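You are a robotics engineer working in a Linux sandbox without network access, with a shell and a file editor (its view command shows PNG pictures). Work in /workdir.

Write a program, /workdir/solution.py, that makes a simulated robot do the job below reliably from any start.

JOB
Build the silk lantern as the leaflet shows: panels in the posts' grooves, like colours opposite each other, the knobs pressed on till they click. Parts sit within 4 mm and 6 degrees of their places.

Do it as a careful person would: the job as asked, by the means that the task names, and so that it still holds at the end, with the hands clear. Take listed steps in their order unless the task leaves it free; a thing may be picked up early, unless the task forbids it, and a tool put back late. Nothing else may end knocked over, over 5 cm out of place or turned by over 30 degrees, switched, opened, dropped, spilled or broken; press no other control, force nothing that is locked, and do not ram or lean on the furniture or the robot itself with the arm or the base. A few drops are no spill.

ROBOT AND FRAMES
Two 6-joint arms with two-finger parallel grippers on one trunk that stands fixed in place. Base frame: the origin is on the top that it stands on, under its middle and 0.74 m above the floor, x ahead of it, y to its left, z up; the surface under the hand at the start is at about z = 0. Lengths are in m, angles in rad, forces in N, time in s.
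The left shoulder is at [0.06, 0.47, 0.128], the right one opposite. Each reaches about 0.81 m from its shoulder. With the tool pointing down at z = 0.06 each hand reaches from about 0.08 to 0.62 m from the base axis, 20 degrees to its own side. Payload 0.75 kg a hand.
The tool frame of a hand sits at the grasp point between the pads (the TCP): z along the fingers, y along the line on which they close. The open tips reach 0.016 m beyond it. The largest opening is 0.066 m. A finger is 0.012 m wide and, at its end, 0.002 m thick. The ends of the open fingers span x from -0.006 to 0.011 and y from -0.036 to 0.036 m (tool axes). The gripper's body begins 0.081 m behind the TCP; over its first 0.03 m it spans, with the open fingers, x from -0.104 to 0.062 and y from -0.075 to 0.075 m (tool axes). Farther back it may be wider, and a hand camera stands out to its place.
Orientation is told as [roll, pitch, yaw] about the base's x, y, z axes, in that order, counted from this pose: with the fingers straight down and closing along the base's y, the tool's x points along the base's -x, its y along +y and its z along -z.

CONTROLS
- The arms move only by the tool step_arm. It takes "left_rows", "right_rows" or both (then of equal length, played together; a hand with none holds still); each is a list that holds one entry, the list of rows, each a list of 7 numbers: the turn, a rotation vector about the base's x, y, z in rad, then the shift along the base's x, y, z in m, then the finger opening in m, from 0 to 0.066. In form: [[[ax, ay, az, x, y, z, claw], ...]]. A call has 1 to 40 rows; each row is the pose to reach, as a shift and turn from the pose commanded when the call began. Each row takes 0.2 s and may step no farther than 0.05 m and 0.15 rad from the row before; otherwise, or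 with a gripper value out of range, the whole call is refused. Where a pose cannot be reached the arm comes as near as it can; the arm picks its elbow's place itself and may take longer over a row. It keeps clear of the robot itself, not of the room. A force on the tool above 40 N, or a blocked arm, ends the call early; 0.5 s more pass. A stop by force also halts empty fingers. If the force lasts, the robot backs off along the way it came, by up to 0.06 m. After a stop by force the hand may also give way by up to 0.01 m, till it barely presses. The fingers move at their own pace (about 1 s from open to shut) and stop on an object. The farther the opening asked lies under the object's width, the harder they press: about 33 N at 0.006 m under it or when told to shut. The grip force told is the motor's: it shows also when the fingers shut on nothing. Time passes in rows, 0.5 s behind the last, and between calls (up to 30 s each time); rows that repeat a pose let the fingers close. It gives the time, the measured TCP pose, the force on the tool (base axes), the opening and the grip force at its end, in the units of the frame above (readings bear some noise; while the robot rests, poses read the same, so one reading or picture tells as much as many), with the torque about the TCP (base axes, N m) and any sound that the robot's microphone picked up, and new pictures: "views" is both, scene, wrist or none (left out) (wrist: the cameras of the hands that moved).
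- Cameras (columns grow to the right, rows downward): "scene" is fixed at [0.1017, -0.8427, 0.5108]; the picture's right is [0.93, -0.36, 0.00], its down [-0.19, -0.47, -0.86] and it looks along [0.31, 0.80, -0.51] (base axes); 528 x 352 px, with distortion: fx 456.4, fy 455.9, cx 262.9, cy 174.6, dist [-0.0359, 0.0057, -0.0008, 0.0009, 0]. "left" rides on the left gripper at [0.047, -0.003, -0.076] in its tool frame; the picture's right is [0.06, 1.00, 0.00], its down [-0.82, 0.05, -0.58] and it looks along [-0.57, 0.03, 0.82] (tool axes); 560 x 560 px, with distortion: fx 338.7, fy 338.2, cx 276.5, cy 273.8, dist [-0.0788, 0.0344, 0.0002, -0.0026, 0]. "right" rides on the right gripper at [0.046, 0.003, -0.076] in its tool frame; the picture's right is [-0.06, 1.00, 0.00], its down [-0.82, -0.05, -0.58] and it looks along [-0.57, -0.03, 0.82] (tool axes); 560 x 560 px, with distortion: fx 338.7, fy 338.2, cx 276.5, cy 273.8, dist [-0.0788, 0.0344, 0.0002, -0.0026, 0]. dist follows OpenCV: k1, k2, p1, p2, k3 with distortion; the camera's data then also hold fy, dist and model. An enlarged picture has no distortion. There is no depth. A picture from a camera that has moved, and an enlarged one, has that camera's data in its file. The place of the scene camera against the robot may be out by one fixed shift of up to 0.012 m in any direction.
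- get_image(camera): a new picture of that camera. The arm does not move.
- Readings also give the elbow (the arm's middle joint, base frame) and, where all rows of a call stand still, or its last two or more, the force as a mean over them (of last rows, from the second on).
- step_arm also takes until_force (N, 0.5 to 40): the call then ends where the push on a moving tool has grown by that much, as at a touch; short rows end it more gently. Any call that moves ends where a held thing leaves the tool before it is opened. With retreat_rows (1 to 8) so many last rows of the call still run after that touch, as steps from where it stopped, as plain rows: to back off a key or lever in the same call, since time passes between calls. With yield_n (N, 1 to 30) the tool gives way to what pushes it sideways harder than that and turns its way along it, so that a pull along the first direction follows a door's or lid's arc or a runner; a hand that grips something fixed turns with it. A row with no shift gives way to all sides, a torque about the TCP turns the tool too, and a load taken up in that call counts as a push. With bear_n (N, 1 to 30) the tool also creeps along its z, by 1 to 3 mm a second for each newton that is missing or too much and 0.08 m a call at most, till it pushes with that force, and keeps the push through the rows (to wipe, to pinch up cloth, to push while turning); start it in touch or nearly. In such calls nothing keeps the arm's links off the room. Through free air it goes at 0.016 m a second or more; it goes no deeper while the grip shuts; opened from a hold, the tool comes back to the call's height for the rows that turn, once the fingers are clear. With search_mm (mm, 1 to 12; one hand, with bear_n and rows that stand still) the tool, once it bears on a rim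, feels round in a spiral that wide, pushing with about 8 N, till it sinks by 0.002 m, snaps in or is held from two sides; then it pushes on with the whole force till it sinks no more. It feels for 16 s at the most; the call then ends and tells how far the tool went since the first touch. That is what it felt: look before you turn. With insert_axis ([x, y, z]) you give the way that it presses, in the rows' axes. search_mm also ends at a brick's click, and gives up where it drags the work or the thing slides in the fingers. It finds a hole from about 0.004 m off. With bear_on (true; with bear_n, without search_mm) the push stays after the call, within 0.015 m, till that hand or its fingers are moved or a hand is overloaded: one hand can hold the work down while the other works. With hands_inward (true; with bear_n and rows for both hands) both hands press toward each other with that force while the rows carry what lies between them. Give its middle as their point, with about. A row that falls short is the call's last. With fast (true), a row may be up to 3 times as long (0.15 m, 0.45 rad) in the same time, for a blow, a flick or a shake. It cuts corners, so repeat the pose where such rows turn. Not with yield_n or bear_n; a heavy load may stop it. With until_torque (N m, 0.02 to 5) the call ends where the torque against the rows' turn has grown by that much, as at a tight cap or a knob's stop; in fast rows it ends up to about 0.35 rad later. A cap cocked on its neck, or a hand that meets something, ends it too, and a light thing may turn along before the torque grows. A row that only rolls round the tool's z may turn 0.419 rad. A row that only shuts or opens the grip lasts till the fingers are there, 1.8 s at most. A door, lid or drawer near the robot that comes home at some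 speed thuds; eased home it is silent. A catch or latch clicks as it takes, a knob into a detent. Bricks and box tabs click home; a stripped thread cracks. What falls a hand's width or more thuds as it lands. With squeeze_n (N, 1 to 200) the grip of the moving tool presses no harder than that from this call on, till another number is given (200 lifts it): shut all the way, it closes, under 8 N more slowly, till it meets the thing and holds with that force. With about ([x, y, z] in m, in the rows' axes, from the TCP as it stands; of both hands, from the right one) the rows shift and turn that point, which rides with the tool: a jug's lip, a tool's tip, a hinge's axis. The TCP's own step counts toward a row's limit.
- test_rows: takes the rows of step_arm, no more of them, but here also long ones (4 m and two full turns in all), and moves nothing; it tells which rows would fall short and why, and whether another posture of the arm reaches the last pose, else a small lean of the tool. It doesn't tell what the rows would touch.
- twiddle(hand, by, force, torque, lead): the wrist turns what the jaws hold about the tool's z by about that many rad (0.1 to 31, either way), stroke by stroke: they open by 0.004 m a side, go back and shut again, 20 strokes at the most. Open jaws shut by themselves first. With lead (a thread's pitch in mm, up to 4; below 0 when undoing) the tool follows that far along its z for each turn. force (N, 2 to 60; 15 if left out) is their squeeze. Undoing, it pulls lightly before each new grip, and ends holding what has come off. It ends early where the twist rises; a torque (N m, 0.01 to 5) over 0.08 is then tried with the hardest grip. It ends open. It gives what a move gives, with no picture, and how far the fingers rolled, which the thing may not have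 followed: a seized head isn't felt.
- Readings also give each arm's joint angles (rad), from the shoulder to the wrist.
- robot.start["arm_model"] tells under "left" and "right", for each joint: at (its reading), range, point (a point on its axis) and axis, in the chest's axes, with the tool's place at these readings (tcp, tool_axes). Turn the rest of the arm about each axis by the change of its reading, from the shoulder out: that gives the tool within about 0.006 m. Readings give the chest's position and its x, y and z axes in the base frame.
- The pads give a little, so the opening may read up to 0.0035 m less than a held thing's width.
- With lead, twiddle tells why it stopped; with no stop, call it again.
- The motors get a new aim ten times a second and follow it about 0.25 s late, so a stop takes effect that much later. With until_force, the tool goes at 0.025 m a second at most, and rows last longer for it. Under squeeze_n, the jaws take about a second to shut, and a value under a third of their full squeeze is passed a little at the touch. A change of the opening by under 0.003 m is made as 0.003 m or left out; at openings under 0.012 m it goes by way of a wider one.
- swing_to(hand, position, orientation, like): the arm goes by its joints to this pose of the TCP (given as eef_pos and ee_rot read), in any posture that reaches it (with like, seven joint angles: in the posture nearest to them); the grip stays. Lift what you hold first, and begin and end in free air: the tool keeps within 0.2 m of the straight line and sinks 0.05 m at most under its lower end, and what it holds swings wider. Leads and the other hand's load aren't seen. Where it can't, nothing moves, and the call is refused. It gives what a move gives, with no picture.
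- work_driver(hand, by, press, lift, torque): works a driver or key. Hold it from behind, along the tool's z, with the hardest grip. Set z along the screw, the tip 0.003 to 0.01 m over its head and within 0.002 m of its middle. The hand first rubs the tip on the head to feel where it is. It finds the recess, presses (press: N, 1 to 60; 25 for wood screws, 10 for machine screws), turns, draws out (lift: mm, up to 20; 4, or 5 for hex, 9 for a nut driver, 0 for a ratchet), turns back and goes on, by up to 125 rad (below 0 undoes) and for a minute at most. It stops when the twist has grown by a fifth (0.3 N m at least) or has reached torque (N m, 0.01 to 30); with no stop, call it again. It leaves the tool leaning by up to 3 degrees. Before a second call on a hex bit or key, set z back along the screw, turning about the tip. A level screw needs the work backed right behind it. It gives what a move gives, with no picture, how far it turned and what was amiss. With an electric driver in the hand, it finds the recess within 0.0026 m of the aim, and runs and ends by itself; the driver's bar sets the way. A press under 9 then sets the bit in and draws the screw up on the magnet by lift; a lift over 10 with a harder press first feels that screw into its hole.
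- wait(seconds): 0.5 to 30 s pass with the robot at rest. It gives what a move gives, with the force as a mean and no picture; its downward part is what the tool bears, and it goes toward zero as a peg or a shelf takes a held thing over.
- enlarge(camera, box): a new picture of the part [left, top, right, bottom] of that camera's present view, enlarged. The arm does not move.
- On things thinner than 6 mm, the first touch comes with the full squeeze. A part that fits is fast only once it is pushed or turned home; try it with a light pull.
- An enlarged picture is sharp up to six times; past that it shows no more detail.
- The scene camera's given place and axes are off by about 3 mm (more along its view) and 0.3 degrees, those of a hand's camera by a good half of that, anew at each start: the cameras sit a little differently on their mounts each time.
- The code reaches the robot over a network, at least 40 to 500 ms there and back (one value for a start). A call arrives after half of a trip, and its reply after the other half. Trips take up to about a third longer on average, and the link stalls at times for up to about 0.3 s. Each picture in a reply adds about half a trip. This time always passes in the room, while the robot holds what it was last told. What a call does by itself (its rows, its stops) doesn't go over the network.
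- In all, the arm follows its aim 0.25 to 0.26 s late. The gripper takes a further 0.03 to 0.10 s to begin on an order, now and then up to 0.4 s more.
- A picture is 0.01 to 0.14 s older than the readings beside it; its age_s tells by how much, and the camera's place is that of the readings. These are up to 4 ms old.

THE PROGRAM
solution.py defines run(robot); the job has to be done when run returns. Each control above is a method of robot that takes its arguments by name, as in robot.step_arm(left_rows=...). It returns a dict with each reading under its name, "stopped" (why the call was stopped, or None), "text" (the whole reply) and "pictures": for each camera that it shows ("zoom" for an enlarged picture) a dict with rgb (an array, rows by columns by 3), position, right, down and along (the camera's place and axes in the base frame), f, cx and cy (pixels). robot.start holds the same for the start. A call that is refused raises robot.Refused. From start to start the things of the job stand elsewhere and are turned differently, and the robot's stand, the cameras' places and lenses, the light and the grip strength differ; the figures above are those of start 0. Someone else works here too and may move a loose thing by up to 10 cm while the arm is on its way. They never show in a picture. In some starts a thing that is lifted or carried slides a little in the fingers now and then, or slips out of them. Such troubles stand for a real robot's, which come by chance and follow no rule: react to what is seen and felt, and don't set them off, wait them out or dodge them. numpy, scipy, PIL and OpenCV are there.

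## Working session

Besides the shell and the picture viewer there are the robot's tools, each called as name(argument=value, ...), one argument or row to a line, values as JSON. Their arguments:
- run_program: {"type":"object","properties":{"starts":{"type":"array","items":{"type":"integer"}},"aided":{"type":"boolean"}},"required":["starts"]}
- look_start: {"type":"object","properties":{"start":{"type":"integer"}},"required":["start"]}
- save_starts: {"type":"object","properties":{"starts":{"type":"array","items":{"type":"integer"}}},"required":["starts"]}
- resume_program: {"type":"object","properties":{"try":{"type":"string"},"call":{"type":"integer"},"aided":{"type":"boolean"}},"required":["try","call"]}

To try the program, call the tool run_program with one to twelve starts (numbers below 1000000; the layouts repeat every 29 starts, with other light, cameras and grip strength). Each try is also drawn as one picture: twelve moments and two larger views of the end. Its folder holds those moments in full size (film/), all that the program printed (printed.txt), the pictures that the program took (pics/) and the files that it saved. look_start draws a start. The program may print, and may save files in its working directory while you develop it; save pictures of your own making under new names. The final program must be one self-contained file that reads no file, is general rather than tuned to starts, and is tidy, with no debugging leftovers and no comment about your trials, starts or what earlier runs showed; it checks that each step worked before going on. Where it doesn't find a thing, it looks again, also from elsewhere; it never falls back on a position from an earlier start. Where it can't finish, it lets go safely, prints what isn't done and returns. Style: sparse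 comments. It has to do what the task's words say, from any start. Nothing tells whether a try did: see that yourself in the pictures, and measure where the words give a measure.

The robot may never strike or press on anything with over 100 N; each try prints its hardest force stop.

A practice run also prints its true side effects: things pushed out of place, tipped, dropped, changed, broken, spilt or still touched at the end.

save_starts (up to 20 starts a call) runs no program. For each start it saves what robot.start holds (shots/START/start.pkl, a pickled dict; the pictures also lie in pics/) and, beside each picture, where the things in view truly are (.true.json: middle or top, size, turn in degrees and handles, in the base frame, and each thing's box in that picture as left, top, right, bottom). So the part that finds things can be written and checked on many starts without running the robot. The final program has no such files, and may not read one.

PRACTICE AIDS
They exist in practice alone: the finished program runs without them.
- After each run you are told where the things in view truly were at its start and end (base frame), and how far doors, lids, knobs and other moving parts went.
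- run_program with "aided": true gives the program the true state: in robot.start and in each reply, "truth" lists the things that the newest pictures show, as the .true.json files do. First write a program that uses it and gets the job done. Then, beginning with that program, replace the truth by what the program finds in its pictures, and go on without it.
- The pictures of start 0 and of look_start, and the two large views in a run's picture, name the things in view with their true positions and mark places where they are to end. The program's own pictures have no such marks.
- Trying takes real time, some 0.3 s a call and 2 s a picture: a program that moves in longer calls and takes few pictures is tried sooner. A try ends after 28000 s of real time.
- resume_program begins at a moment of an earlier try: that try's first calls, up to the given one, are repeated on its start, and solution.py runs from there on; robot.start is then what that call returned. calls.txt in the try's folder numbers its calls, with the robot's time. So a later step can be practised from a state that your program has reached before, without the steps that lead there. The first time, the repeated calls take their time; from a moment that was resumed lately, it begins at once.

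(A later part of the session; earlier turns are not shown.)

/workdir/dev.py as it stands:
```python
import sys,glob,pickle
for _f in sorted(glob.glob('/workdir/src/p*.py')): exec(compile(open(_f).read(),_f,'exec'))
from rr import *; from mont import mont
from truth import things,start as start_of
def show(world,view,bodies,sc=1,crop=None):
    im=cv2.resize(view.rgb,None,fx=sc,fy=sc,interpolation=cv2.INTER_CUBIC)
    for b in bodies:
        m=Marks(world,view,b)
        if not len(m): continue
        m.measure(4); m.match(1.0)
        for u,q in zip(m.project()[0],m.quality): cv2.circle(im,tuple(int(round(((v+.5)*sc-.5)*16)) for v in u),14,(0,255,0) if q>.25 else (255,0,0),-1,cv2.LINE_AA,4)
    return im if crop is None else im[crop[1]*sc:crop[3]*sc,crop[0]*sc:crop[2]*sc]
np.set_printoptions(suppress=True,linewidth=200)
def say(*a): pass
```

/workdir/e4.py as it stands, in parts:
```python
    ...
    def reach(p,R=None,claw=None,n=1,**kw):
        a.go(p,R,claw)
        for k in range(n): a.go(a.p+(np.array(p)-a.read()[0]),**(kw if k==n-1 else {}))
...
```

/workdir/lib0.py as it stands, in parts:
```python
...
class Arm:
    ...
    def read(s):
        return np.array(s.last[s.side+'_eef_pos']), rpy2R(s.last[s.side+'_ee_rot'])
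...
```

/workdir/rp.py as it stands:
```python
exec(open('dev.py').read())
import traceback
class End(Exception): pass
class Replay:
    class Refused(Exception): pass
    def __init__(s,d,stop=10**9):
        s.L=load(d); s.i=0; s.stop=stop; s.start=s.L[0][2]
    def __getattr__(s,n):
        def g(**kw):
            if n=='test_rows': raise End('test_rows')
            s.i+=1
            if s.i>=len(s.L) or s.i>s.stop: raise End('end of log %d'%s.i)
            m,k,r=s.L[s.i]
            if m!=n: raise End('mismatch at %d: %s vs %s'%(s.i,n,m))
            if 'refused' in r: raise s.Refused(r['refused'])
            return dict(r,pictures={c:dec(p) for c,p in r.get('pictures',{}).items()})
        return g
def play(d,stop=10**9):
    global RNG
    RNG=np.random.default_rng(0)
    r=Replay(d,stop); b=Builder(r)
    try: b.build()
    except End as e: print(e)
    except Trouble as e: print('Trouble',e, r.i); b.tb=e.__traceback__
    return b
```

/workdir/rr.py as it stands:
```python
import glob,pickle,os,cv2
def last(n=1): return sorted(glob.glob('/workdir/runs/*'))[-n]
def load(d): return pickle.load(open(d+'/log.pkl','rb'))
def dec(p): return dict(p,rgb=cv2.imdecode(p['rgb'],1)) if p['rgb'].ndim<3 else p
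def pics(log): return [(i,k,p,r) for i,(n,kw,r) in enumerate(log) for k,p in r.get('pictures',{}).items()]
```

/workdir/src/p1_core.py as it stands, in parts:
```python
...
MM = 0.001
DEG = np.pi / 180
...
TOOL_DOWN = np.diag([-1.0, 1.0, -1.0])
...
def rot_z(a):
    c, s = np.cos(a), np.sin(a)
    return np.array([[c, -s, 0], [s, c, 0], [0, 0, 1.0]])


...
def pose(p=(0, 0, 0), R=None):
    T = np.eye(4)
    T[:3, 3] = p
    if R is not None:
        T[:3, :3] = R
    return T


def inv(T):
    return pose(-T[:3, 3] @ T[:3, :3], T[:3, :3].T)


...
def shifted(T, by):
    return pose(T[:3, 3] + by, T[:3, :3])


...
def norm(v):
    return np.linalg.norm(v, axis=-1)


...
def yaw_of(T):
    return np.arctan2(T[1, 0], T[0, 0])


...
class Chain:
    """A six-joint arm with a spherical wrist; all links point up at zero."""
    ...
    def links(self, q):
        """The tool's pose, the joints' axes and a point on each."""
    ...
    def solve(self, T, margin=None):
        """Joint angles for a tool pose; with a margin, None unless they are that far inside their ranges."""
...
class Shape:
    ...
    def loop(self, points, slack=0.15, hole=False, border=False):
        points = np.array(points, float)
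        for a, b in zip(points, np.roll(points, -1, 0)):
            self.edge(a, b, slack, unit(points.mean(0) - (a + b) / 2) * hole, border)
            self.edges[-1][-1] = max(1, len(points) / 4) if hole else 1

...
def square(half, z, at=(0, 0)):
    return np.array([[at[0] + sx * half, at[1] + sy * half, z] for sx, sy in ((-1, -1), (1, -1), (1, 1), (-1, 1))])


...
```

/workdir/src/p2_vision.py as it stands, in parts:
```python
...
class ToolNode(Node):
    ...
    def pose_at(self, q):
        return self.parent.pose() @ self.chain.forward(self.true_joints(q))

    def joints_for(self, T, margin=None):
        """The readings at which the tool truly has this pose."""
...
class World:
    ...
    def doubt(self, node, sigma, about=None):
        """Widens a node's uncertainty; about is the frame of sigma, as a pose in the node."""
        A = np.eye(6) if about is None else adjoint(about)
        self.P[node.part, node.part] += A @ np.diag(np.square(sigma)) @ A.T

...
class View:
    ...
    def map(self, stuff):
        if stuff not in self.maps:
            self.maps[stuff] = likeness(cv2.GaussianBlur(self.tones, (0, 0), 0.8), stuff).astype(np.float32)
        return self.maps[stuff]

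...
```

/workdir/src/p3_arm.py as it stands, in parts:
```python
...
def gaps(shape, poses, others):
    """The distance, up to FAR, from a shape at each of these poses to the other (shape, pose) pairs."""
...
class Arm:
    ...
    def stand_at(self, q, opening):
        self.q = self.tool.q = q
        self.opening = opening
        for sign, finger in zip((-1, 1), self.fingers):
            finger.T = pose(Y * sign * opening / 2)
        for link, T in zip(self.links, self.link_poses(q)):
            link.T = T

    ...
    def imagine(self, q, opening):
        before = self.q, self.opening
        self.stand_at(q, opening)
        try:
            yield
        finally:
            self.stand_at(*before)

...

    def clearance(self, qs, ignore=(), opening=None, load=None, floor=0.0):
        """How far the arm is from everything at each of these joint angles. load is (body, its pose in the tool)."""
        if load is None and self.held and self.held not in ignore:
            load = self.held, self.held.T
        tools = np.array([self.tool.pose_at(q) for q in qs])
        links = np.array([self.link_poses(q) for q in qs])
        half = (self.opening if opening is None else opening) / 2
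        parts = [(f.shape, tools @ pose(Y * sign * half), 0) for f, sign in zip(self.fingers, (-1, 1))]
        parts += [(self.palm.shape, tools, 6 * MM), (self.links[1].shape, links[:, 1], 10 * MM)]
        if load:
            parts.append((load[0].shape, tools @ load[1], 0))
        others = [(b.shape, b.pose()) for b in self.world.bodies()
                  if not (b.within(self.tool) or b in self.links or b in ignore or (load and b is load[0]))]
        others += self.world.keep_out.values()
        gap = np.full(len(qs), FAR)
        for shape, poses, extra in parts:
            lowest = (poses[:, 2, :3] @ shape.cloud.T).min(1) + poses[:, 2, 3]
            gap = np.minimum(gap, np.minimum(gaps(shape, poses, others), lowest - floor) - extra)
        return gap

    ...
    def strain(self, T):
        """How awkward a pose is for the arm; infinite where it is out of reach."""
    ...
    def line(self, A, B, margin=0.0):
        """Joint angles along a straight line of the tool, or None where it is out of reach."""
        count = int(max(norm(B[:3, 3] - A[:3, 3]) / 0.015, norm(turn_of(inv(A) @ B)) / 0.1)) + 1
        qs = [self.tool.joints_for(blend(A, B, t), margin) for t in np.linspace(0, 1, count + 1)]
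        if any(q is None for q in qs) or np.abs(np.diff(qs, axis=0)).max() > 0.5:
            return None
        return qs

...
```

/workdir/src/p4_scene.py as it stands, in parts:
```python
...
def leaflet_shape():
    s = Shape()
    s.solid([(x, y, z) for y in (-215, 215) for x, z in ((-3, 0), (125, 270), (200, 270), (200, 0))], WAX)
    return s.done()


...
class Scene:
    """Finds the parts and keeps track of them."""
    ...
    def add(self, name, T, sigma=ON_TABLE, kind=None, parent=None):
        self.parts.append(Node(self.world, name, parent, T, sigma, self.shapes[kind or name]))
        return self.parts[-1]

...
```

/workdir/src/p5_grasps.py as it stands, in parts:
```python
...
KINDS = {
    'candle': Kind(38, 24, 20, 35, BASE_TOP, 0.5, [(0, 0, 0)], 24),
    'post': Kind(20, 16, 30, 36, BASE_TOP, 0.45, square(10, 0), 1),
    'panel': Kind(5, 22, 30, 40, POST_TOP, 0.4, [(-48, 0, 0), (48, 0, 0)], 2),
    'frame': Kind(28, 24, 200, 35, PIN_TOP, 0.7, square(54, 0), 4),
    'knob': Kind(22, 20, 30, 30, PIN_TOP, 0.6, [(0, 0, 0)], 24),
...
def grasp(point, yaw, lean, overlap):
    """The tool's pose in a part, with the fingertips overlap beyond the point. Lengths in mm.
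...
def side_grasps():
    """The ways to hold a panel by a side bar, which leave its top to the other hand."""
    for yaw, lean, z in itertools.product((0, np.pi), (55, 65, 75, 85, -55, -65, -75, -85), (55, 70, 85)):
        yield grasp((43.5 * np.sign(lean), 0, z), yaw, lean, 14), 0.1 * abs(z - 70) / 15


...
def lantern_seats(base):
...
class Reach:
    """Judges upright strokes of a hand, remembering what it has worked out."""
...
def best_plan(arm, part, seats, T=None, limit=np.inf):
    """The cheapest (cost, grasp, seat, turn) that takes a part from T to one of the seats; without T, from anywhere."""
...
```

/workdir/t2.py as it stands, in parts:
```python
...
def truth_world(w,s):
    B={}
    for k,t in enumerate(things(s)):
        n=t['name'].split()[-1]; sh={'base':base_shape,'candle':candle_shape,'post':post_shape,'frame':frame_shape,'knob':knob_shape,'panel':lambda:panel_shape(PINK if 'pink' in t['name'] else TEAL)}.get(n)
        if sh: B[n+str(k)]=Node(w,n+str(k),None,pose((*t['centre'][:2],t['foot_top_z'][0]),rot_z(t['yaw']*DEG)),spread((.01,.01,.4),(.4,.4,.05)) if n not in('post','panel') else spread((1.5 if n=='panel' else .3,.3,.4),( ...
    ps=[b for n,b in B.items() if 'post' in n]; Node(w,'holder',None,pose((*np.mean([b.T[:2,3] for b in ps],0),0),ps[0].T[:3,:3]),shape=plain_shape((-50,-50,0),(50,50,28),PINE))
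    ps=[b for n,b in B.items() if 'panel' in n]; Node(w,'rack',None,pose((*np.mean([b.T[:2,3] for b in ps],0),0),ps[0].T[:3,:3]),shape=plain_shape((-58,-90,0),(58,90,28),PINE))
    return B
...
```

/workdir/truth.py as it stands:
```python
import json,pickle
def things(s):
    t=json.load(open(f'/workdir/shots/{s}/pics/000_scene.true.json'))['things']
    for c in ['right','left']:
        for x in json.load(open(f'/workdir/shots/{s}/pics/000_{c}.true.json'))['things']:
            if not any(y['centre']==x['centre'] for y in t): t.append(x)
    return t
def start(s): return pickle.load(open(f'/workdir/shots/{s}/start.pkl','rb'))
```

```bash
cd /workdir && cat > d2.py <<'EOF'
exec(open('rp.py').read())
b=play('runs/010_start13')
tb=b.tb
while tb.tb_next: tb=tb.tb_next
f=tb.tb_frame.f_locals
left,right,part,G=b.left,b.right,f['part'],f['G']
print(part.pose().round(3),G.round(3), len(f['options']), sum(o[0]<np.inf for o in f['options']), sum(p[0]<np.inf for p in f['places']))
kind=KINDS['panel']; mine=Reach(left)
for side,c in side_grasps():
    T=part.pose()@side; qs=left.line(T,shifted(T,Z*.04))
    print(T[:3,2].round(2),T[:3,0].round(2),T[:3,3].round(3),round(mine.strain(T,.04),2),qs and left.clearance(qs,[part],kind.open,floor=-.003).min().round(4))
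EOF
OMP_NUM_THREADS=1 python d2.py | head -36
```

```text
Trouble no way to pass a panel over 146
[[ 1.    -0.015 -0.     0.479]
 [ 0.015  0.999 -0.043 -0.013]
 [ 0.001  0.043  0.999  0.007]
 [ 0.     0.     0.     1.   ]] [[-1.     0.     0.    -0.024]
 [ 0.     1.     0.     0.   ]
 [ 0.     0.    -1.     0.114]
 [ 0.     0.     0.     1.   ]] 852 331 71
[-0.82  0.01 -0.57] [-0.57 -0.04  0.82] [ 0.526 -0.014  0.062] inf None
[-0.82  0.01 -0.57] [-0.57 -0.04  0.82] [ 0.526 -0.015  0.076] inf None
[-0.82  0.01 -0.57] [-0.57 -0.04  0.82] [ 0.526 -0.016  0.091] inf None
[-0.91  0.   -0.42] [-0.42 -0.04  0.91] [ 0.525 -0.014  0.061] inf None
[-0.91  0.   -0.42] [-0.42 -0.04  0.91] [ 0.525 -0.015  0.076] inf None
[-0.91  0.   -0.42] [-0.42 -0.04  0.91] [ 0.525 -0.016  0.091] inf None
[-0.97 -0.   -0.26] [-0.26 -0.04  0.96] [ 0.525 -0.014  0.061] inf None
[-0.97 -0.   -0.26] [-0.26 -0.04  0.96] [ 0.525 -0.015  0.076] inf None
[-0.97 -0.   -0.26] [-0.26 -0.04  0.96] [ 0.525 -0.016  0.09 ] inf None
[-1.   -0.01 -0.09] [-0.09 -0.04  1.  ] [ 0.525 -0.014  0.06 ] inf None
[-1.   -0.01 -0.09] [-0.09 -0.04  1.  ] [ 0.525 -0.015  0.075] inf None
[-1.   -0.01 -0.09] [-0.09 -0.04  1.  ] [ 0.525 -0.015  0.09 ] inf None
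[ 0.82  0.04 -0.57] [-0.57  0.03 -0.82] [ 0.435 -0.016  0.066] 0.17 0.0092
[ 0.82  0.04 -0.57] [-0.57  0.03 -0.82] [ 0.435 -0.016  0.081] 0.17 0.0106
[ 0.82  0.04 -0.57] [-0.57  0.03 -0.82] [ 0.435 -0.017  0.096] 0.16 0.0103
[ 0.91  0.03 -0.42] [-0.42  0.03 -0.91] [ 0.435 -0.016  0.065] 0.24 0.0052
[ 0.91  0.03 -0.42] [-0.42  0.03 -0.91] [ 0.435 -0.016  0.08 ] 0.23 0.011
[ 0.91  0.03 -0.42] [-0.42  0.03 -0.91] [ 0.435 -0.017  0.095] 0.22 0.0105
[ 0.97  0.03 -0.26] [-0.26  0.04 -0.97] [ 0.434 -0.016  0.065] 0.32 0.0029
[ 0.97  0.03 -0.26] [-0.26  0.04 -0.97] [ 0.434 -0.016  0.08 ] 0.3 0.0043
[ 0.97  0.03 -0.26] [-0.26  0.04 -0.97] [ 0.434 -0.017  0.095] 0.29 0.0096
[ 1.    0.02 -0.09] [-0.09  0.04 -1.  ] [ 0.434 -0.016  0.065] 0.41 -0.003
[ 1.    0.02 -0.09] [-0.09  0.04 -1.  ] [ 0.434 -0.016  0.08 ] 0.39 -0.0009
[ 1.    0.02 -0.09] [-0.09  0.04 -1.  ] [ 0.434 -0.017  0.095] 0.37 0.0006
[ 0.82  0.04 -0.57] [ 0.57 -0.03  0.82] [ 0.432 -0.016  0.061] 0.16 0.0034
[ 0.82  0.04 -0.57] [ 0.57 -0.03  0.82] [ 0.432 -0.016  0.076] 0.16 0.0106
[ 0.82  0.04 -0.57] [ 0.57 -0.03  0.82] [ 0.432 -0.017  0.091] 0.16 0.0104
[ 0.91  0.03 -0.42] [ 0.42 -0.03  0.91] [ 0.433 -0.016  0.061] 0.21 -0.009
```

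```bash
cd /workdir && cat > d2.py <<'EOF'
exec(open('rp.py').read())
b=play('runs/010_start13')
tb=b.tb
while tb.tb_next: tb=tb.tb_next
f=tb.tb_frame.f_locals
left,right,part,G=b.left,b.right,f['part'],f['G']
kind=KINDS['panel']
right.stand_at(right.chain.solve(pose(right.chain.shoulder + (0.24, 0, 0.17), TOOL_DOWN)),.03)
n=0
for cost, side, H in sorted(f['options'], key=lambda option: option[0])[:331:12]:
    q = left.tool.joints_for(H @ side, 0.03)
    if q is None: continue
    c=left.clearance([q], load=(part, inv(side)), floor=0.02)[0]
    with left.imagine(q, kind.width):
        T=H@G; qs=right.line(T,shifted(T,Z*.06))
        print(round(cost,2),H[:3,3],round(yaw_of(H)/DEG),side[:3,2].round(2),side[:3,0].round(2),side[2,3].round(3),c.round(3),qs and right.clearance(qs,[part],kind.open).min().round(3))
EOF
OMP_NUM_THREADS=1 python d2.py | tail -29
```

```text
Trouble no way to pass a panel over 146
0.32 [ 0.2  -0.04  0.06] 0 [ 0.82 -0.   -0.57] [ 0.57 -0.    0.82] 0.069 -0.054 -0.001
0.43 [ 0.2  -0.04  0.06] -30 [ 0.82  0.   -0.57] [-0.57  0.   -0.82] 0.073 -0.046 -0.034
0.46 [ 0.2  -0.04  0.06] 0 [ 0.91  0.   -0.42] [-0.42  0.   -0.91] 0.073 -0.053 -0.019
0.5 [0.2  0.02 0.06] 0 [ 0.82  0.   -0.57] [-0.57  0.   -0.82] 0.073 -0.053 -0.034
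0.53 [ 0.27 -0.04  0.06] -30 [ 0.82 -0.   -0.57] [ 0.57 -0.    0.82] 0.054 -0.011 0.011
0.56 [ 0.2  -0.04  0.06] -150 [ 0.82 -0.   -0.57] [ 0.57 -0.    0.82] 0.084 0.011 -0.013
0.58 [ 0.2  -0.04  0.11] -30 [ 0.82  0.   -0.57] [-0.57  0.   -0.82] 0.058 -0.037 -0.031
0.61 [ 0.2  -0.04  0.11] 0 [ 0.91  0.   -0.42] [-0.42  0.   -0.91] 0.058 -0.054 -0.014
0.63 [ 0.2  -0.04  0.06] -150 [ 0.91 -0.   -0.42] [ 0.42 -0.    0.91] 0.084 0.006 -0.001
0.68 [ 0.27 -0.04  0.06] 0 [ 0.97  0.   -0.26] [-0.26  0.   -0.97] 0.088 -0.047 0.002
0.7 [ 0.27 -0.04  0.11] 0 [ 0.97  0.   -0.26] [-0.26  0.   -0.97] 0.073 -0.047 0.003
0.73 [ 0.2  -0.04  0.06] -150 [ 0.91  0.   -0.42] [-0.42  0.   -0.91] 0.058 0.022 -0.015
0.75 [ 0.2  -0.04  0.11] -60 [ 0.82 -0.   -0.57] [ 0.57 -0.    0.82] 0.084 0.009 -0.013
0.78 [ 0.27 -0.04  0.11] 0 [ 0.97  0.   -0.26] [-0.26  0.   -0.97] 0.088 -0.047 0.003
0.82 [ 0.2  -0.04  0.11] -60 [ 0.82  0.   -0.57] [-0.57  0.   -0.82] 0.058 0.01 -0.031
0.85 [ 0.34 -0.04  0.06] -30 [ 0.91  0.   -0.42] [-0.42  0.   -0.91] 0.073 0.024 -0.019
0.9 [ 0.2  -0.04  0.06] -60 [ 0.82  0.   -0.57] [-0.57  0.   -0.82] 0.058 0.01 -0.034
0.93 [ 0.2  -0.04  0.11] -60 [ 0.91 -0.   -0.42] [ 0.42 -0.    0.91] 0.084 0.009 -0.001
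1.0 [ 0.27 -0.04  0.11] -30 [ 0.97  0.   -0.26] [-0.26  0.   -0.97] 0.073 -0.011 0.003
1.07 [ 0.27 -0.04  0.11] -30 [ 0.97  0.   -0.26] [-0.26  0.   -0.97] 0.088 -0.011 0.003
1.11 [ 0.2  -0.04  0.11] -120 [ 0.82  0.   -0.57] [-0.57  0.   -0.82] 0.073 0.04 -0.031
1.17 [ 0.2  -0.04  0.06] -90 [ 0.82  0.   -0.57] [-0.57  0.   -0.82] 0.088 0.04 -0.033
1.22 [ 0.2  -0.04  0.11] -120 [ 0.82  0.   -0.57] [-0.57  0.   -0.82] 0.058 0.04 -0.031
1.27 [ 0.2  -0.04  0.06] -60 [ 0.97  0.   -0.26] [-0.26  0.   -0.97] 0.088 0.009 0.002
1.36 [ 0.27 -0.04  0.06] -90 [ 0.97  0.   -0.26] [-0.26  0.   -0.97] 0.073 0.039 0.002
1.43 [ 0.2  -0.04  0.06] -90 [ 0.91  0.   -0.42] [-0.42  0.   -0.91] 0.088 0.04 -0.019
1.62 [0.2  0.02 0.11] 30 [ 0.82 -0.   -0.57] [ 0.57 -0.    0.82] 0.084 -0.053 None
1.78 [ 0.27 -0.04  0.11] -60 [ 0.82 -0.   -0.57] [ 0.57 -0.    0.82] 0.084 0.04 None
```

```bash
cd /workdir && cat > ed.py <<'EOF'
def sub(path, old, new, count=1):
    p='/workdir/src/'+path if not path.startswith('/') else path
    import glob
    p=glob.glob(p+'*')[0]
    s=open(p).read()
    assert s.count(old)>=1, ('missing',path,old[:60])
    assert count!=1 or s.count(old)==1, ('many',path,old[:60])
    open(p,'w').write(s.replace(old,new))
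EOF
python - <<'EOF'
from ed import sub
sub('p1','CANDLE_FLOOR = 14','CANDLE_FLOOR = 8')
sub('p1','''            self.edges[-1][-1] = max(1, len(points) / 4) if hole else 1''','''            self.edges[-1][-1] = max(1, len(points) / 4) if hole else 1''')
sub('p1','''    s.loop(square(10, 0))
''','''    s.loop(square(10, 0), hole=-1)
''')
sub('p2','''        self.signed = self.expect.any(1)
''','''        self.doubt = np.where(hinted[free], 0, np.where(self.expect.any(1), 0.2, 1))
''')
sub('p2','''        size = norm(step)
        ahead = (step * self.expect[chosen, None]).sum(-1)
        return np.where(self.signed[chosen, None], np.maximum(ahead, 0.2 * size), size)
''','''        return np.maximum((step * self.expect[chosen, None]).sum(-1), self.doubt[chosen, None] * norm(step))
''')
sub('p3','''            need = np.minimum(start_gap - MM + 0.04 * norm(qs - ends[0]), goal_gap - MM + 0.04 * norm(qs - ends[1]))
            need = np.minimum(need, margin)
''','''            away = np.maximum(norm(qs[:, None] - ends) - 0.15, 0)
            need = np.minimum((end_gaps - 1.5 * MM + 0.04 * away).min(1), margin)
''')
sub('p3','start_gap, goal_gap = self','end_gaps = self')
sub('p5','grasp((0, 0, 34), yaw, lean, 9)','grasp((0, 0, 37), yaw, lean, 9)')
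sub('p5','''def best_plan(arm, part, seats, T=None, limit=np.inf):
    """The cheapest (cost, grasp, seat, turn) that takes a part from T to one of the seats; without T, from anywhere."""''',
'''def plans(arm, part, seats, T=None, limit=np.inf):
    """Each (grasp, seat, turn) that takes a part from T to a seat, best first; without T, from anywhere."""''')
sub('p5','''            return cost, G, seat, turn
    return None
''','''            yield G, seat, turn


def meeting(giver, taker, part, options):
    """Where one hand can hold a panel out to the other: (the giver's grasp, its joint angles there, the taker's plan)."""
    kind, mine, yours = KINDS['panel'], Reach(giver), Reach(taker)
    places = [pose((x, y, z), rot_z(yaw * DEG)) for x, y, z, yaw in
              itertools.product((0.2, 0.27, 0.34), (-0.09, -0.04, 0.02, 0.08), (0.06, 0.11, 0.16), range(0, 360, 20))]
    sides = [(side, cost + mine.strain(part.pose() @ side, kind.lift)) for side, cost in side_grasps()]
    sides = [(side, cost) for side, cost in sides if cost < np.inf and mine.free(part.pose() @ side, kind.lift, kind.open, part)]
    for G, seat, turn in itertools.islice(options, 8):
        pairs = [(cost + yours.strain(H @ G, 0.045) + mine.strain(H @ side, 0.0), side, H) for side, cost in sides
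                 if side[0, 3] * G[0, 0] > 0 for H in places if yours.strain(H @ G, 0.045) < np.inf]
        for cost, side, H in sorted(pairs, key=lambda pair: pair[0])[:250]:
            q = giver.tool.joints_for(H @ side, 0.03)
            if cost < np.inf and q is not None and giver.clearance([q], load=(part, inv(side)), floor=0.03)[0] > 0.03:
                with giver.imagine(q, kind.width):
                    if Reach(taker).free(H @ G, 0.06, kind.open, part, 0.016):
                        return side, q, (G, seat, turn)
    return None
''')
EOF
cat > a4.py <<'EOF'
exec(open('t2.py').read())
for s in map(int,sys.argv[1:]):
    class R: start=start_of(s)
    S=Scene(R); w=S.world; B=truth_world(w,s); del w.keep_out['unseen']; w.keep_out['back']=leaflet_shape(),pose((.57,-.19,0)); t0=time.time()
    for a in (S.left,S.right): a.stand_at(a.chain.solve(pose(a.chain.shoulder+(.24,0,.17),TOOL_DOWN)),.06)
    for n,b in B.items(): b.name=n.rstrip('0123456789')
    base=[b for b in B.values() if b.name=='base'][0]; seats=lantern_seats(base); out=[]
    def lean(G): return round(np.degrees(np.arcsin(G[2,0]))) 
    for seat in seats[:5]:
        p=[b for b in B.values() if b.name==seat.name and b not in [x.part for x in seats]][0]; seat.part=p; p.T=seat.pose()
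    for p in sorted([b for b in B.values() if b.name=='panel'],key=lambda p:norm(p.T[:3,3]-S.right.chain.shoulder)):
        free=[x for x in seats if x.name=='panel' and not x.part]
        r=next(plans(S.right,p,free,p.pose(),1.5),None)
        if r: out.append('D%d'%lean(r[0]))
        else:
            m=meeting(S.left,S.right,p,plans(S.right,p,free))
            if m is None: out.append('XX'); r=(None,free[0],pose())
            else:
                r=m[2]; H=S.left.tool.pose_at(m[1])@inv(m[0]); out.append('H%d/%d(%.2f %.2f %.2f %d)'%(lean(r[0]),lean(m[0]),*H[:3,3],yaw_of(H)/DEG))
        r[1].part=p; p.T=r[1].pose()@r[2]
    print(s,*out,'%.0fs'%(time.time()-t0))
EOF
export OMP_NUM_THREADS=1; (python a4.py 0 1 3 5 13 18 > v/o1.txt &  python a4.py 17 21 23 25 27 28 > v/o2.txt; wait); cat v/o1.txt v/o2.txt
```

```text
0 D0 D-8 D-15 XX 6s
1 XX XX XX H8/55(0.20 -0.04 0.06 -160) 20s
3 XX XX XX XX 20s
5 XX XX XX H15/55(0.20 -0.04 0.11 -140) 21s
13 XX XX XX XX 22s
18 XX XX XX XX 23s
17 XX XX XX XX 21s
21 XX XX XX H8/65(0.20 -0.09 0.11 -140) 21s
23 XX XX H8/55(0.20 -0.04 0.06 -160) H15/55(0.20 0.02 0.06 -160) 15s
25 XX XX XX H8/55(0.34 -0.09 0.06 -40) 23s
27 XX XX XX H8/65(0.20 -0.04 0.11 -140) 21s
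28 XX XX H8/65(0.20 -0.09 0.11 -140) XX 13s
```

```bash
cd /workdir && python - <<'EOF'
from ed import sub
sub('p5','side[0, 3] * G[0, 0] > 0','side[0, 3] * G[0, 0] < 0')
EOF
export OMP_NUM_THREADS=1; (python a4.py 0 1 3 5 13 18 > v/o1.txt &  python a4.py 17 21 23 25 27 28 > v/o2.txt; wait); cat v/o1.txt v/o2.txt
```

```text
0 D0 D-8 D-15 H0/65(0.20 -0.09 0.06 -140) 2s
1 XX XX H-8/55(0.20 -0.04 0.11 -140) H0/55(0.20 -0.09 0.06 -140) 24s
3 H0/65(0.20 -0.09 0.11 -120) H0/65(0.20 -0.09 0.06 -140) H-8/55(0.20 -0.04 0.11 -140) H-23/55(0.27 0.02 0.06 -140) 5s
5 H0/55(0.20 -0.09 0.11 -120) H0/65(0.20 -0.09 0.11 -120) H-8/55(0.20 -0.04 0.11 -140) H-8/55(0.27 -0.04 0.06 -140) 5s
13 H0/55(0.20 -0.09 0.11 -120) H0/65(0.20 -0.09 0.11 -140) H0/65(0.20 -0.09 0.11 -140) H0/65(0.27 -0.04 0.06 -140) 9s
18 XX H0/55(0.27 -0.09 0.11 -100) H-8/55(0.20 -0.04 0.11 -140) H0/65(0.27 -0.04 0.06 -140) 17s
17 H-8/55(0.20 -0.04 0.11 -140) H0/55(0.20 -0.09 0.11 -120) H-8/55(0.20 -0.04 0.11 -140) H-8/55(0.27 -0.04 0.06 -140) 10s
21 H0/55(0.20 -0.09 0.11 -140) H0/55(0.20 -0.09 0.11 -140) H0/65(0.20 -0.09 0.11 -140) H0/65(0.20 -0.09 0.11 -140) 5s
23 H0/65(0.20 -0.09 0.11 -120) H0/65(0.20 -0.09 0.11 -140) H0/55(0.20 -0.04 0.06 -140) H-15/55(0.27 -0.04 0.06 -140) 7s
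25 XX H0/65(0.20 -0.09 0.11 -140) H0/65(0.20 -0.09 0.11 -140) H0/55(0.20 -0.09 0.06 -140) 15s
27 H0/55(0.20 -0.04 0.11 -120) H0/55(0.20 -0.04 0.11 -120) H0/55(0.20 -0.04 0.11 -120) H0/65(0.20 -0.04 0.11 -140) 6s
28 H0/65(0.20 -0.09 0.11 -120) H0/65(0.20 -0.09 0.11 -140) H0/65(0.20 -0.09 0.11 -140) XX 2s
```

```bash
cd /workdir && cat > d2.py <<'EOF'
exec(open('t2.py').read())
for s,k in ((1,0),(18,0),(25,0),(28,3)):
    class R: start=start_of(s)
    S=Scene(R); w=S.world; B=truth_world(w,s); del w.keep_out['unseen']; w.keep_out['back']=leaflet_shape(),pose((.57,-.19,0)); t0=time.time()
    for a in (S.left,S.right): a.stand_at(a.chain.solve(pose(a.chain.shoulder+(.24,0,.17),TOOL_DOWN)),.06)
    for n,b in B.items(): b.name=n.rstrip('0123456789')
    base=[b for b in B.values() if b.name=='base'][0]; seats=lantern_seats(base); out=[]
    for seat in seats[:5]:
        p=[b for b in B.values() if b.name==seat.name and b not in [x.part for x in seats]][0]; seat.part=p; p.T=seat.pose()
    part=sorted([b for b in B.values() if b.name=='panel'],key=lambda p:norm(p.T[:3,3]-S.right.chain.shoulder))[k]
    left=S.left; mine=Reach(left); print(s,part.T[:3,3], base.T[:3,3])
    for side,c in side_grasps():
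        T=part.pose()@side; qs=left.line(T,shifted(T,Z*.04))
        if T[0,2]>0 and abs(side[2,3]-.086)<.008:
            print(' ',T[:3,2].round(2),T[:3,0].round(2),round(mine.strain(T,.04),2),left.chain.solve(T).round(2),qs and left.clearance(qs,[part],.027,floor=-.003).min().round(4))
EOF
OMP_NUM_THREADS=1 python d2.py; python -c "
exec(open('dev.py').read())
c=Chain(start_of(0),'left'); print(c.low,c.high,c.upper,c.fore,c.hand,c.bend)"
```

```text
1 [ 0.475 -0.036  0.008] [ 0.301 -0.208  0.   ]
  [ 0.81 -0.1  -0.57] [-0.57  0.07 -0.82] 0.18 [-1.16  0.72  1.2   1.06  0.94 -1.58] 0.0095
  [ 0.9  -0.11 -0.42] [-0.42  0.05 -0.91] 0.26 [-1.19  0.73  1.29  1.33  0.96 -1.83] 0.0127
  [ 0.96 -0.12 -0.26] [-0.26  0.03 -0.97] 0.35 [-1.21  0.77  1.34  1.58  1.03 -2.05] 0.0152
  [ 0.99 -0.12 -0.09] [-0.09  0.01 -1.  ] 0.44 [-1.22  0.83  1.36  1.78  1.14 -2.21] 0.0152
  [ 0.81 -0.1  -0.57] [ 0.57 -0.07  0.82] 0.17 [-1.17  0.72  1.22  1.07  0.94  1.54] 0.0095
  [ 0.9  -0.11 -0.42] [ 0.42 -0.05  0.91] 0.23 [-1.19  0.74  1.3   1.34  0.96  1.29] 0.0046
  [ 0.96 -0.12 -0.26] [ 0.26 -0.03  0.97] 0.29 [-1.21  0.78  1.34  1.58  1.03  1.08] -0.0117
  [ 0.99 -0.12 -0.09] [ 0.09 -0.01  1.  ] 0.36 [-1.22  0.84  1.36  1.78  1.14  0.92] -0.0291
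18 [0.452 0.009 0.008] [ 0.144 -0.18   0.   ]
  [ 0.81 -0.09 -0.57] [-0.57  0.06 -0.82] 0.19 [-1.17  0.56  1.49  1.14  0.91 -1.74] 0.0094
  [ 0.9  -0.09 -0.42] [-0.42  0.04 -0.91] 0.28 [-1.2   0.59  1.55  1.41  0.96 -1.99] 0.0126
  [ 0.96 -0.1  -0.26] [-0.26  0.03 -0.97] 0.37 [-1.23  0.64  1.6   1.63  1.06 -2.19] 0.0151
  [ 0.99 -0.1  -0.09] [-0.09  0.01 -1.  ] 0.45 [-1.24  0.71  1.61  1.81  1.2  -2.35] 0.0151
  [ 0.81 -0.09 -0.57] [ 0.57 -0.06  0.82] 0.17 [-1.18  0.57  1.5   1.15  0.91  1.38] 0.0094
  [ 0.9  -0.09 -0.42] [ 0.42 -0.04  0.91] 0.23 [-1.21  0.6   1.56  1.42  0.96  1.14] 0.0047
  [ 0.96 -0.1  -0.26] [ 0.26 -0.03  0.97] 0.29 [-1.23  0.65  1.6   1.64  1.06  0.93] -0.0114
  [ 0.99 -0.1  -0.09] [ 0.09 -0.01  1.  ] 0.35 [-1.24  0.72  1.61  1.81  1.2   0.78] -0.0292
25 [0.49  0.002 0.008] [ 0.178 -0.215  0.   ]
  [ 0.82  0.   -0.57] [-0.57  0.   -0.82] 0.18 [-1.13  0.7   1.24  1.07  1.01 -1.65] 0.0101
  [ 0.91  0.   -0.42] [-0.42  0.   -0.91] 0.25 [-1.16  0.72  1.32  1.32  1.03 -1.87] 0.0128
  [ 0.97  0.   -0.26] [-0.26  0.   -0.97] 0.34 [-1.18  0.76  1.36  1.54  1.11 -2.06] 0.0159
  [ 1.    0.   -0.09] [-0.09  0.   -1.  ] 0.42 [-1.19  0.82  1.38  1.73  1.21 -2.21] 0.013
  [ 0.82 -0.   -0.57] [ 0.57 -0.    0.82] 0.17 [-1.13  0.7   1.26  1.07  1.    1.47] 0.0101
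  [ 0.91 -0.   -0.42] [ 0.42 -0.    0.91] 0.22 [-1.16  0.72  1.32  1.32  1.03  1.26] 0.0051
  [ 0.97 -0.   -0.26] [ 0.26 -0.    0.97] 0.27 [-1.18  0.77  1.36  1.54  1.11  1.07] -0.011
  [ 1.   -0.   -0.09] [ 0.09 -0.    1.  ] 0.34 [-1.19  0.83  1.38  1.73  1.22  0.92] -0.0288
28 [0.492 0.131 0.008] [ 0.415 -0.232  0.   ]
  [ 0.66 -0.48 -0.57] [-0.46  0.34 -0.82] inf [-0.69  0.2   2.1   2.74  0.13 -2.78] None
  [ 0.73 -0.53 -0.42] [-0.34  0.25 -0.91] inf [-0.69  0.23  2.19  3.    0.42 -3.04] 0.004
  [ 0.78 -0.57 -0.26] [-0.21  0.15 -0.97] inf [-0.69  0.3   2.26  3.05  0.72 -3.09] None
  [ 0.81 -0.59 -0.09] [-0.07  0.05 -1.  ] inf [-0.7   0.4   2.28  3.06  1.02 -3.11] None
  [ 0.66 -0.48 -0.57] [ 0.46 -0.34  0.82] inf [-0.69  0.2   2.11  2.79  0.14  0.32] None
  [ 0.73 -0.53 -0.42] [ 0.34 -0.25  0.91] 1.59 [-0.69  0.24  2.2   3.01  0.44  0.1 ] -0.0083
  [ 0.78 -0.57 -0.26] [ 0.21 -0.15  0.97] inf [-0.69  0.31  2.26  3.05  0.74  0.05] -0.0062
  [ 0.81 -0.59 -0.09] [ 0.07 -0.05  1.  ] inf [-0.7   0.41  2.28  3.06  1.04  0.03] None
[-3.05433    -1.81514     0.45600614 -3.05433     0.22       -3.05433   ] [3.05433 1.22173 3.10669 3.05433 2.19911 3.05433] 0.30586132478625017 0.3000108331377385 0.2 0.19600613861463753
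```

```bash
cd /workdir && python - <<'EOF'
from ed import sub
s=open('src/p5_grasps.py').read()
i=s.index('def meeting(')
s=s[:i]+'''def meeting(giver, taker, part, options):
    """Where one hand can hold a panel out to the other: (the giver's grasp, its joint angles there, the taker's plan)."""
    kind, mine, yours = KINDS['panel'], Reach(giver), Reach(taker)
    places = [pose((x, y, z), rot_z(yaw * DEG)) for x, y, z, yaw in
              itertools.product((0.2, 0.27, 0.34), (-0.09, -0.04, 0.02, 0.08), (0.06, 0.11, 0.16), range(0, 360, 20))]
    sides = [(side, cost + mine.strain(part.pose() @ side, kind.lift)) for side, cost in side_grasps()]
    sides = [(side, cost) for side, cost in sides if cost < np.inf and mine.free(part.pose() @ side, kind.lift, kind.open, part)]
    for G, seat, turn in itertools.islice(options, 60):
        stroke = np.array([shifted(G, Z * z) for z in (0, 0.03, 0.06)])
        apart = [(side, cost) for side, cost in sides if
                 min(gaps(shape, stroke @ T, giver.hand(side, kind.open)).min() for shape, T in taker.hand(pose(), kind.open)) > 0.022]
        pairs = [(cost + yours.strain(H @ G, 0.045) + mine.strain(H @ side, 0.0), side, H)
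                 for side, cost in apart for H in places if yours.strain(H @ G, 0.045) < np.inf]
        for cost, side, H in sorted(pairs, key=lambda pair: pair[0]):
            if cost > 4 or not yours.free(H @ G, 0.06, kind.open, part, 0.016):
                continue
            q = giver.tool.joints_for(H @ side, 0.03)
            if q is not None and giver.clearance([q], load=(part, inv(side)), floor=0.03)[0] > 0.03:
                with giver.imagine(q, kind.width):
                    if Reach(taker).free(H @ G, 0.06, kind.open, part, 0.014):
                        return side, q, (G, seat, turn)
    return None
'''
open('src/p5_grasps.py','w').write(s)
sub('p5','''(55, 65, 75, 85, -55, -65, -75, -85), (55, 70, 85)):
        yield grasp((43.5 * np.sign(lean), 0, z), yaw, lean, 14), 0.1 * abs(z - 70) / 15''','''(35, 45, 55, 65, 78), (55, 75)):
        for sign in (-1, 1):
            yield grasp((43.5 * sign, 0, z), yaw, lean * sign, 14), 0.1 * (z < 70)''')
sub('p3','''    def clearance(self''','''    def hand(self, T, opening):
        """The (shape, pose) of the fingers and the palm, with the tool at T."""
        return [(f.shape, T @ pose(Y * sign * opening / 2)) for f, sign in zip(self.fingers, (-1, 1))] + [(self.palm.shape, T)]

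    def clearance(self''')
sub('p3','''        half = (self.opening if opening is None else opening) / 2
        parts = [(f.shape, tools @ pose(Y * sign * half), 0) for f, sign in zip(self.fingers, (-1, 1))]
        parts += [(self.palm.shape, tools, 6 * MM), (self.links[1].shape, links[:, 1], 10 * MM)]
''','''        hand = self.hand(tools, self.opening if opening is None else opening)
        parts = [(*piece, extra) for piece, extra in zip(hand, (0, 0, 6 * MM))] + [(self.links[1].shape, links[:, 1], 10 * MM)]
''')
EOF
export OMP_NUM_THREADS=1; (python a4.py 1 2 4 6 7 8 9 10 11 12 18  > v/o1.txt &  python a4.py 14 15 16 19 20 22 24 26 25 28 > v/o2.txt; wait); cat v/o1.txt v/o2.txt | sed 's/([^)]*)//g'
```

```text
1 H-8/55 H-8/55 H-8/55 H0/55 3s
2 D0 D-8 H0/65 H0/65 1s
4 H-8/45 H-8/55 H0/55 H-8/55 3s
6 D-8 D-15 XX H-8/55 1s
7 D-8 H0/65 H0/65 H0/55 1s
8 D0 D0 D-15 H0/65 0s
9 D-15 H0/65 H0/65 H0/65 2s
10 D-8 H-8/55 H-8/55 H0/65 2s
11 D0 D-8 H-8/55 H-8/55 1s
12 H-8/45 H-8/45 H-8/55 H-8/55 4s
18 H-8/55 H0/55 H-8/55 H-8/55 3s
14 H0/65 H0/65 H0/65 H0/65 2s
15 D-15 H-8/55 H-8/55 H-8/55 2s
16 H-8/55 H-8/55 H-8/55 H0/65 3s
19 D-8 H0/65 H0/65 H-8/55 1s
20 D-15 H-8/55 H-8/55 H-8/55 2s
22 D-23 H-8/55 H-8/55 H-8/55 2s
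24 H-8/55 H-8/55 H-8/55 H0/65 2s
26 D0 H-8/55 H-8/55 H-8/55 2s
25 H-8/55 H-8/55 H8/-78 H0/65 3s
28 H0/65 H0/65 H0/65 XX 2s
```

```bash
cd /workdir && python - <<'EOF'
from ed import sub
sub('p5','(35, 45, 55, 65, 78), (55, 75)):','(10, 22, 35, 45, 55, 65, 78), (55, 75, 100)):')
sub('p5','''            yield grasp((43.5 * sign, 0, z), yaw, lean * sign, 14), 0.1 * (z < 70)''','''            if (lean < 30) == (z > 90):
                yield grasp((43.5 * sign, 0, z), yaw, lean * sign, 14), 0.1 * (z < 70)''')
sub('p5','in itertools.islice(options, 60):','in options:')
sub('p5','''        if cost < limit and (T is None or reach.free''','''        if cost < limit and id(G) not in given and (T is None or reach.free''')
sub('p5','''            yield G, seat, turn
''','''            given.add(id(G))
            yield G, seat, turn
''')
sub('p5','kind, reach, options = KINDS[part.name], Reach(arm), []','kind, reach, options, given = KINDS[part.name], Reach(arm), [], set()')
EOF
export OMP_NUM_THREADS=1; (python a4.py 6 25 > v/o1.txt &  python a4.py 28 > v/o2.txt; wait); cat v/o1.txt v/o2.txt
```

```text
6 D-8 D-15 XX H-8/55(0.20 0.02 0.06 -140) 2s
25 H-8/55(0.20 -0.04 0.11 -140) H-8/55(0.20 -0.04 0.11 -140) H8/-78(0.20 -0.09 0.11 -140) H0/65(0.20 -0.04 0.06 -140) 2s
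28 H0/65(0.20 -0.09 0.11 -120) H0/65(0.20 -0.09 0.11 -140) H0/65(0.20 -0.09 0.11 -140) H-52/-35(0.20 -0.04 0.16 -100) 3s
```

```bash
cd /workdir && cat >> a4.py <<'EOF'
EOF
sed 's/if m is None: out.append/if m is None: dbg(p,free); out.append/' a4.py > d2.py && sed -i '1a def dbg(part,free):\n    left=S.left; mine=Reach(left); print(part.T[:3,3],len(list(plans(S.right,part,free))),[x.pose()[:2,3].round(3) for x in free])\n    for side,c in side_grasps():\n        T=part.pose()@side; qs=left.line(T,shifted(T,Z*.04))\n        if T[0,2]>0 and T[2,0]>0: print(" ",T[:3,2].round(2),side[2,3].round(3),round(mine.strain(T,.04),2),qs and left.clearance(qs,[part],.027,floor=-.003).min().round(4))' d2.py && OMP_NUM_THREADS=1 python d2.py 6
```

```text
[0.451 0.025 0.008] 72 [array([ 0.271, -0.081]), array([ 0.275, -0.189])]
  [ 0.17  0.05 -0.98] 0.102 inf None
  [ 0.36  0.12 -0.93] 0.101 0.45 0.0048
  [ 0.55  0.18 -0.82] 0.055 0.14 -0.0164
  [ 0.55  0.18 -0.82] 0.075 0.16 -0.0115
  [ 0.67  0.22 -0.71] 0.055 0.15 -0.0245
  [ 0.67  0.22 -0.71] 0.075 0.16 -0.0228
  [ 0.78  0.25 -0.57] 0.054 0.17 -0.0277
  [ 0.78  0.25 -0.57] 0.074 0.17 -0.0253
  [ 0.86  0.28 -0.42] 0.054 0.22 -0.0275
  [ 0.86  0.28 -0.42] 0.074 0.21 -0.0275
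  [ 0.93  0.3  -0.21] 0.053 0.31 -0.0339
  [ 0.93  0.3  -0.21] 0.073 0.28 -0.0302
6 D-8 D-15 XX H-8/55(0.20 0.02 0.06 -140) 3s
```

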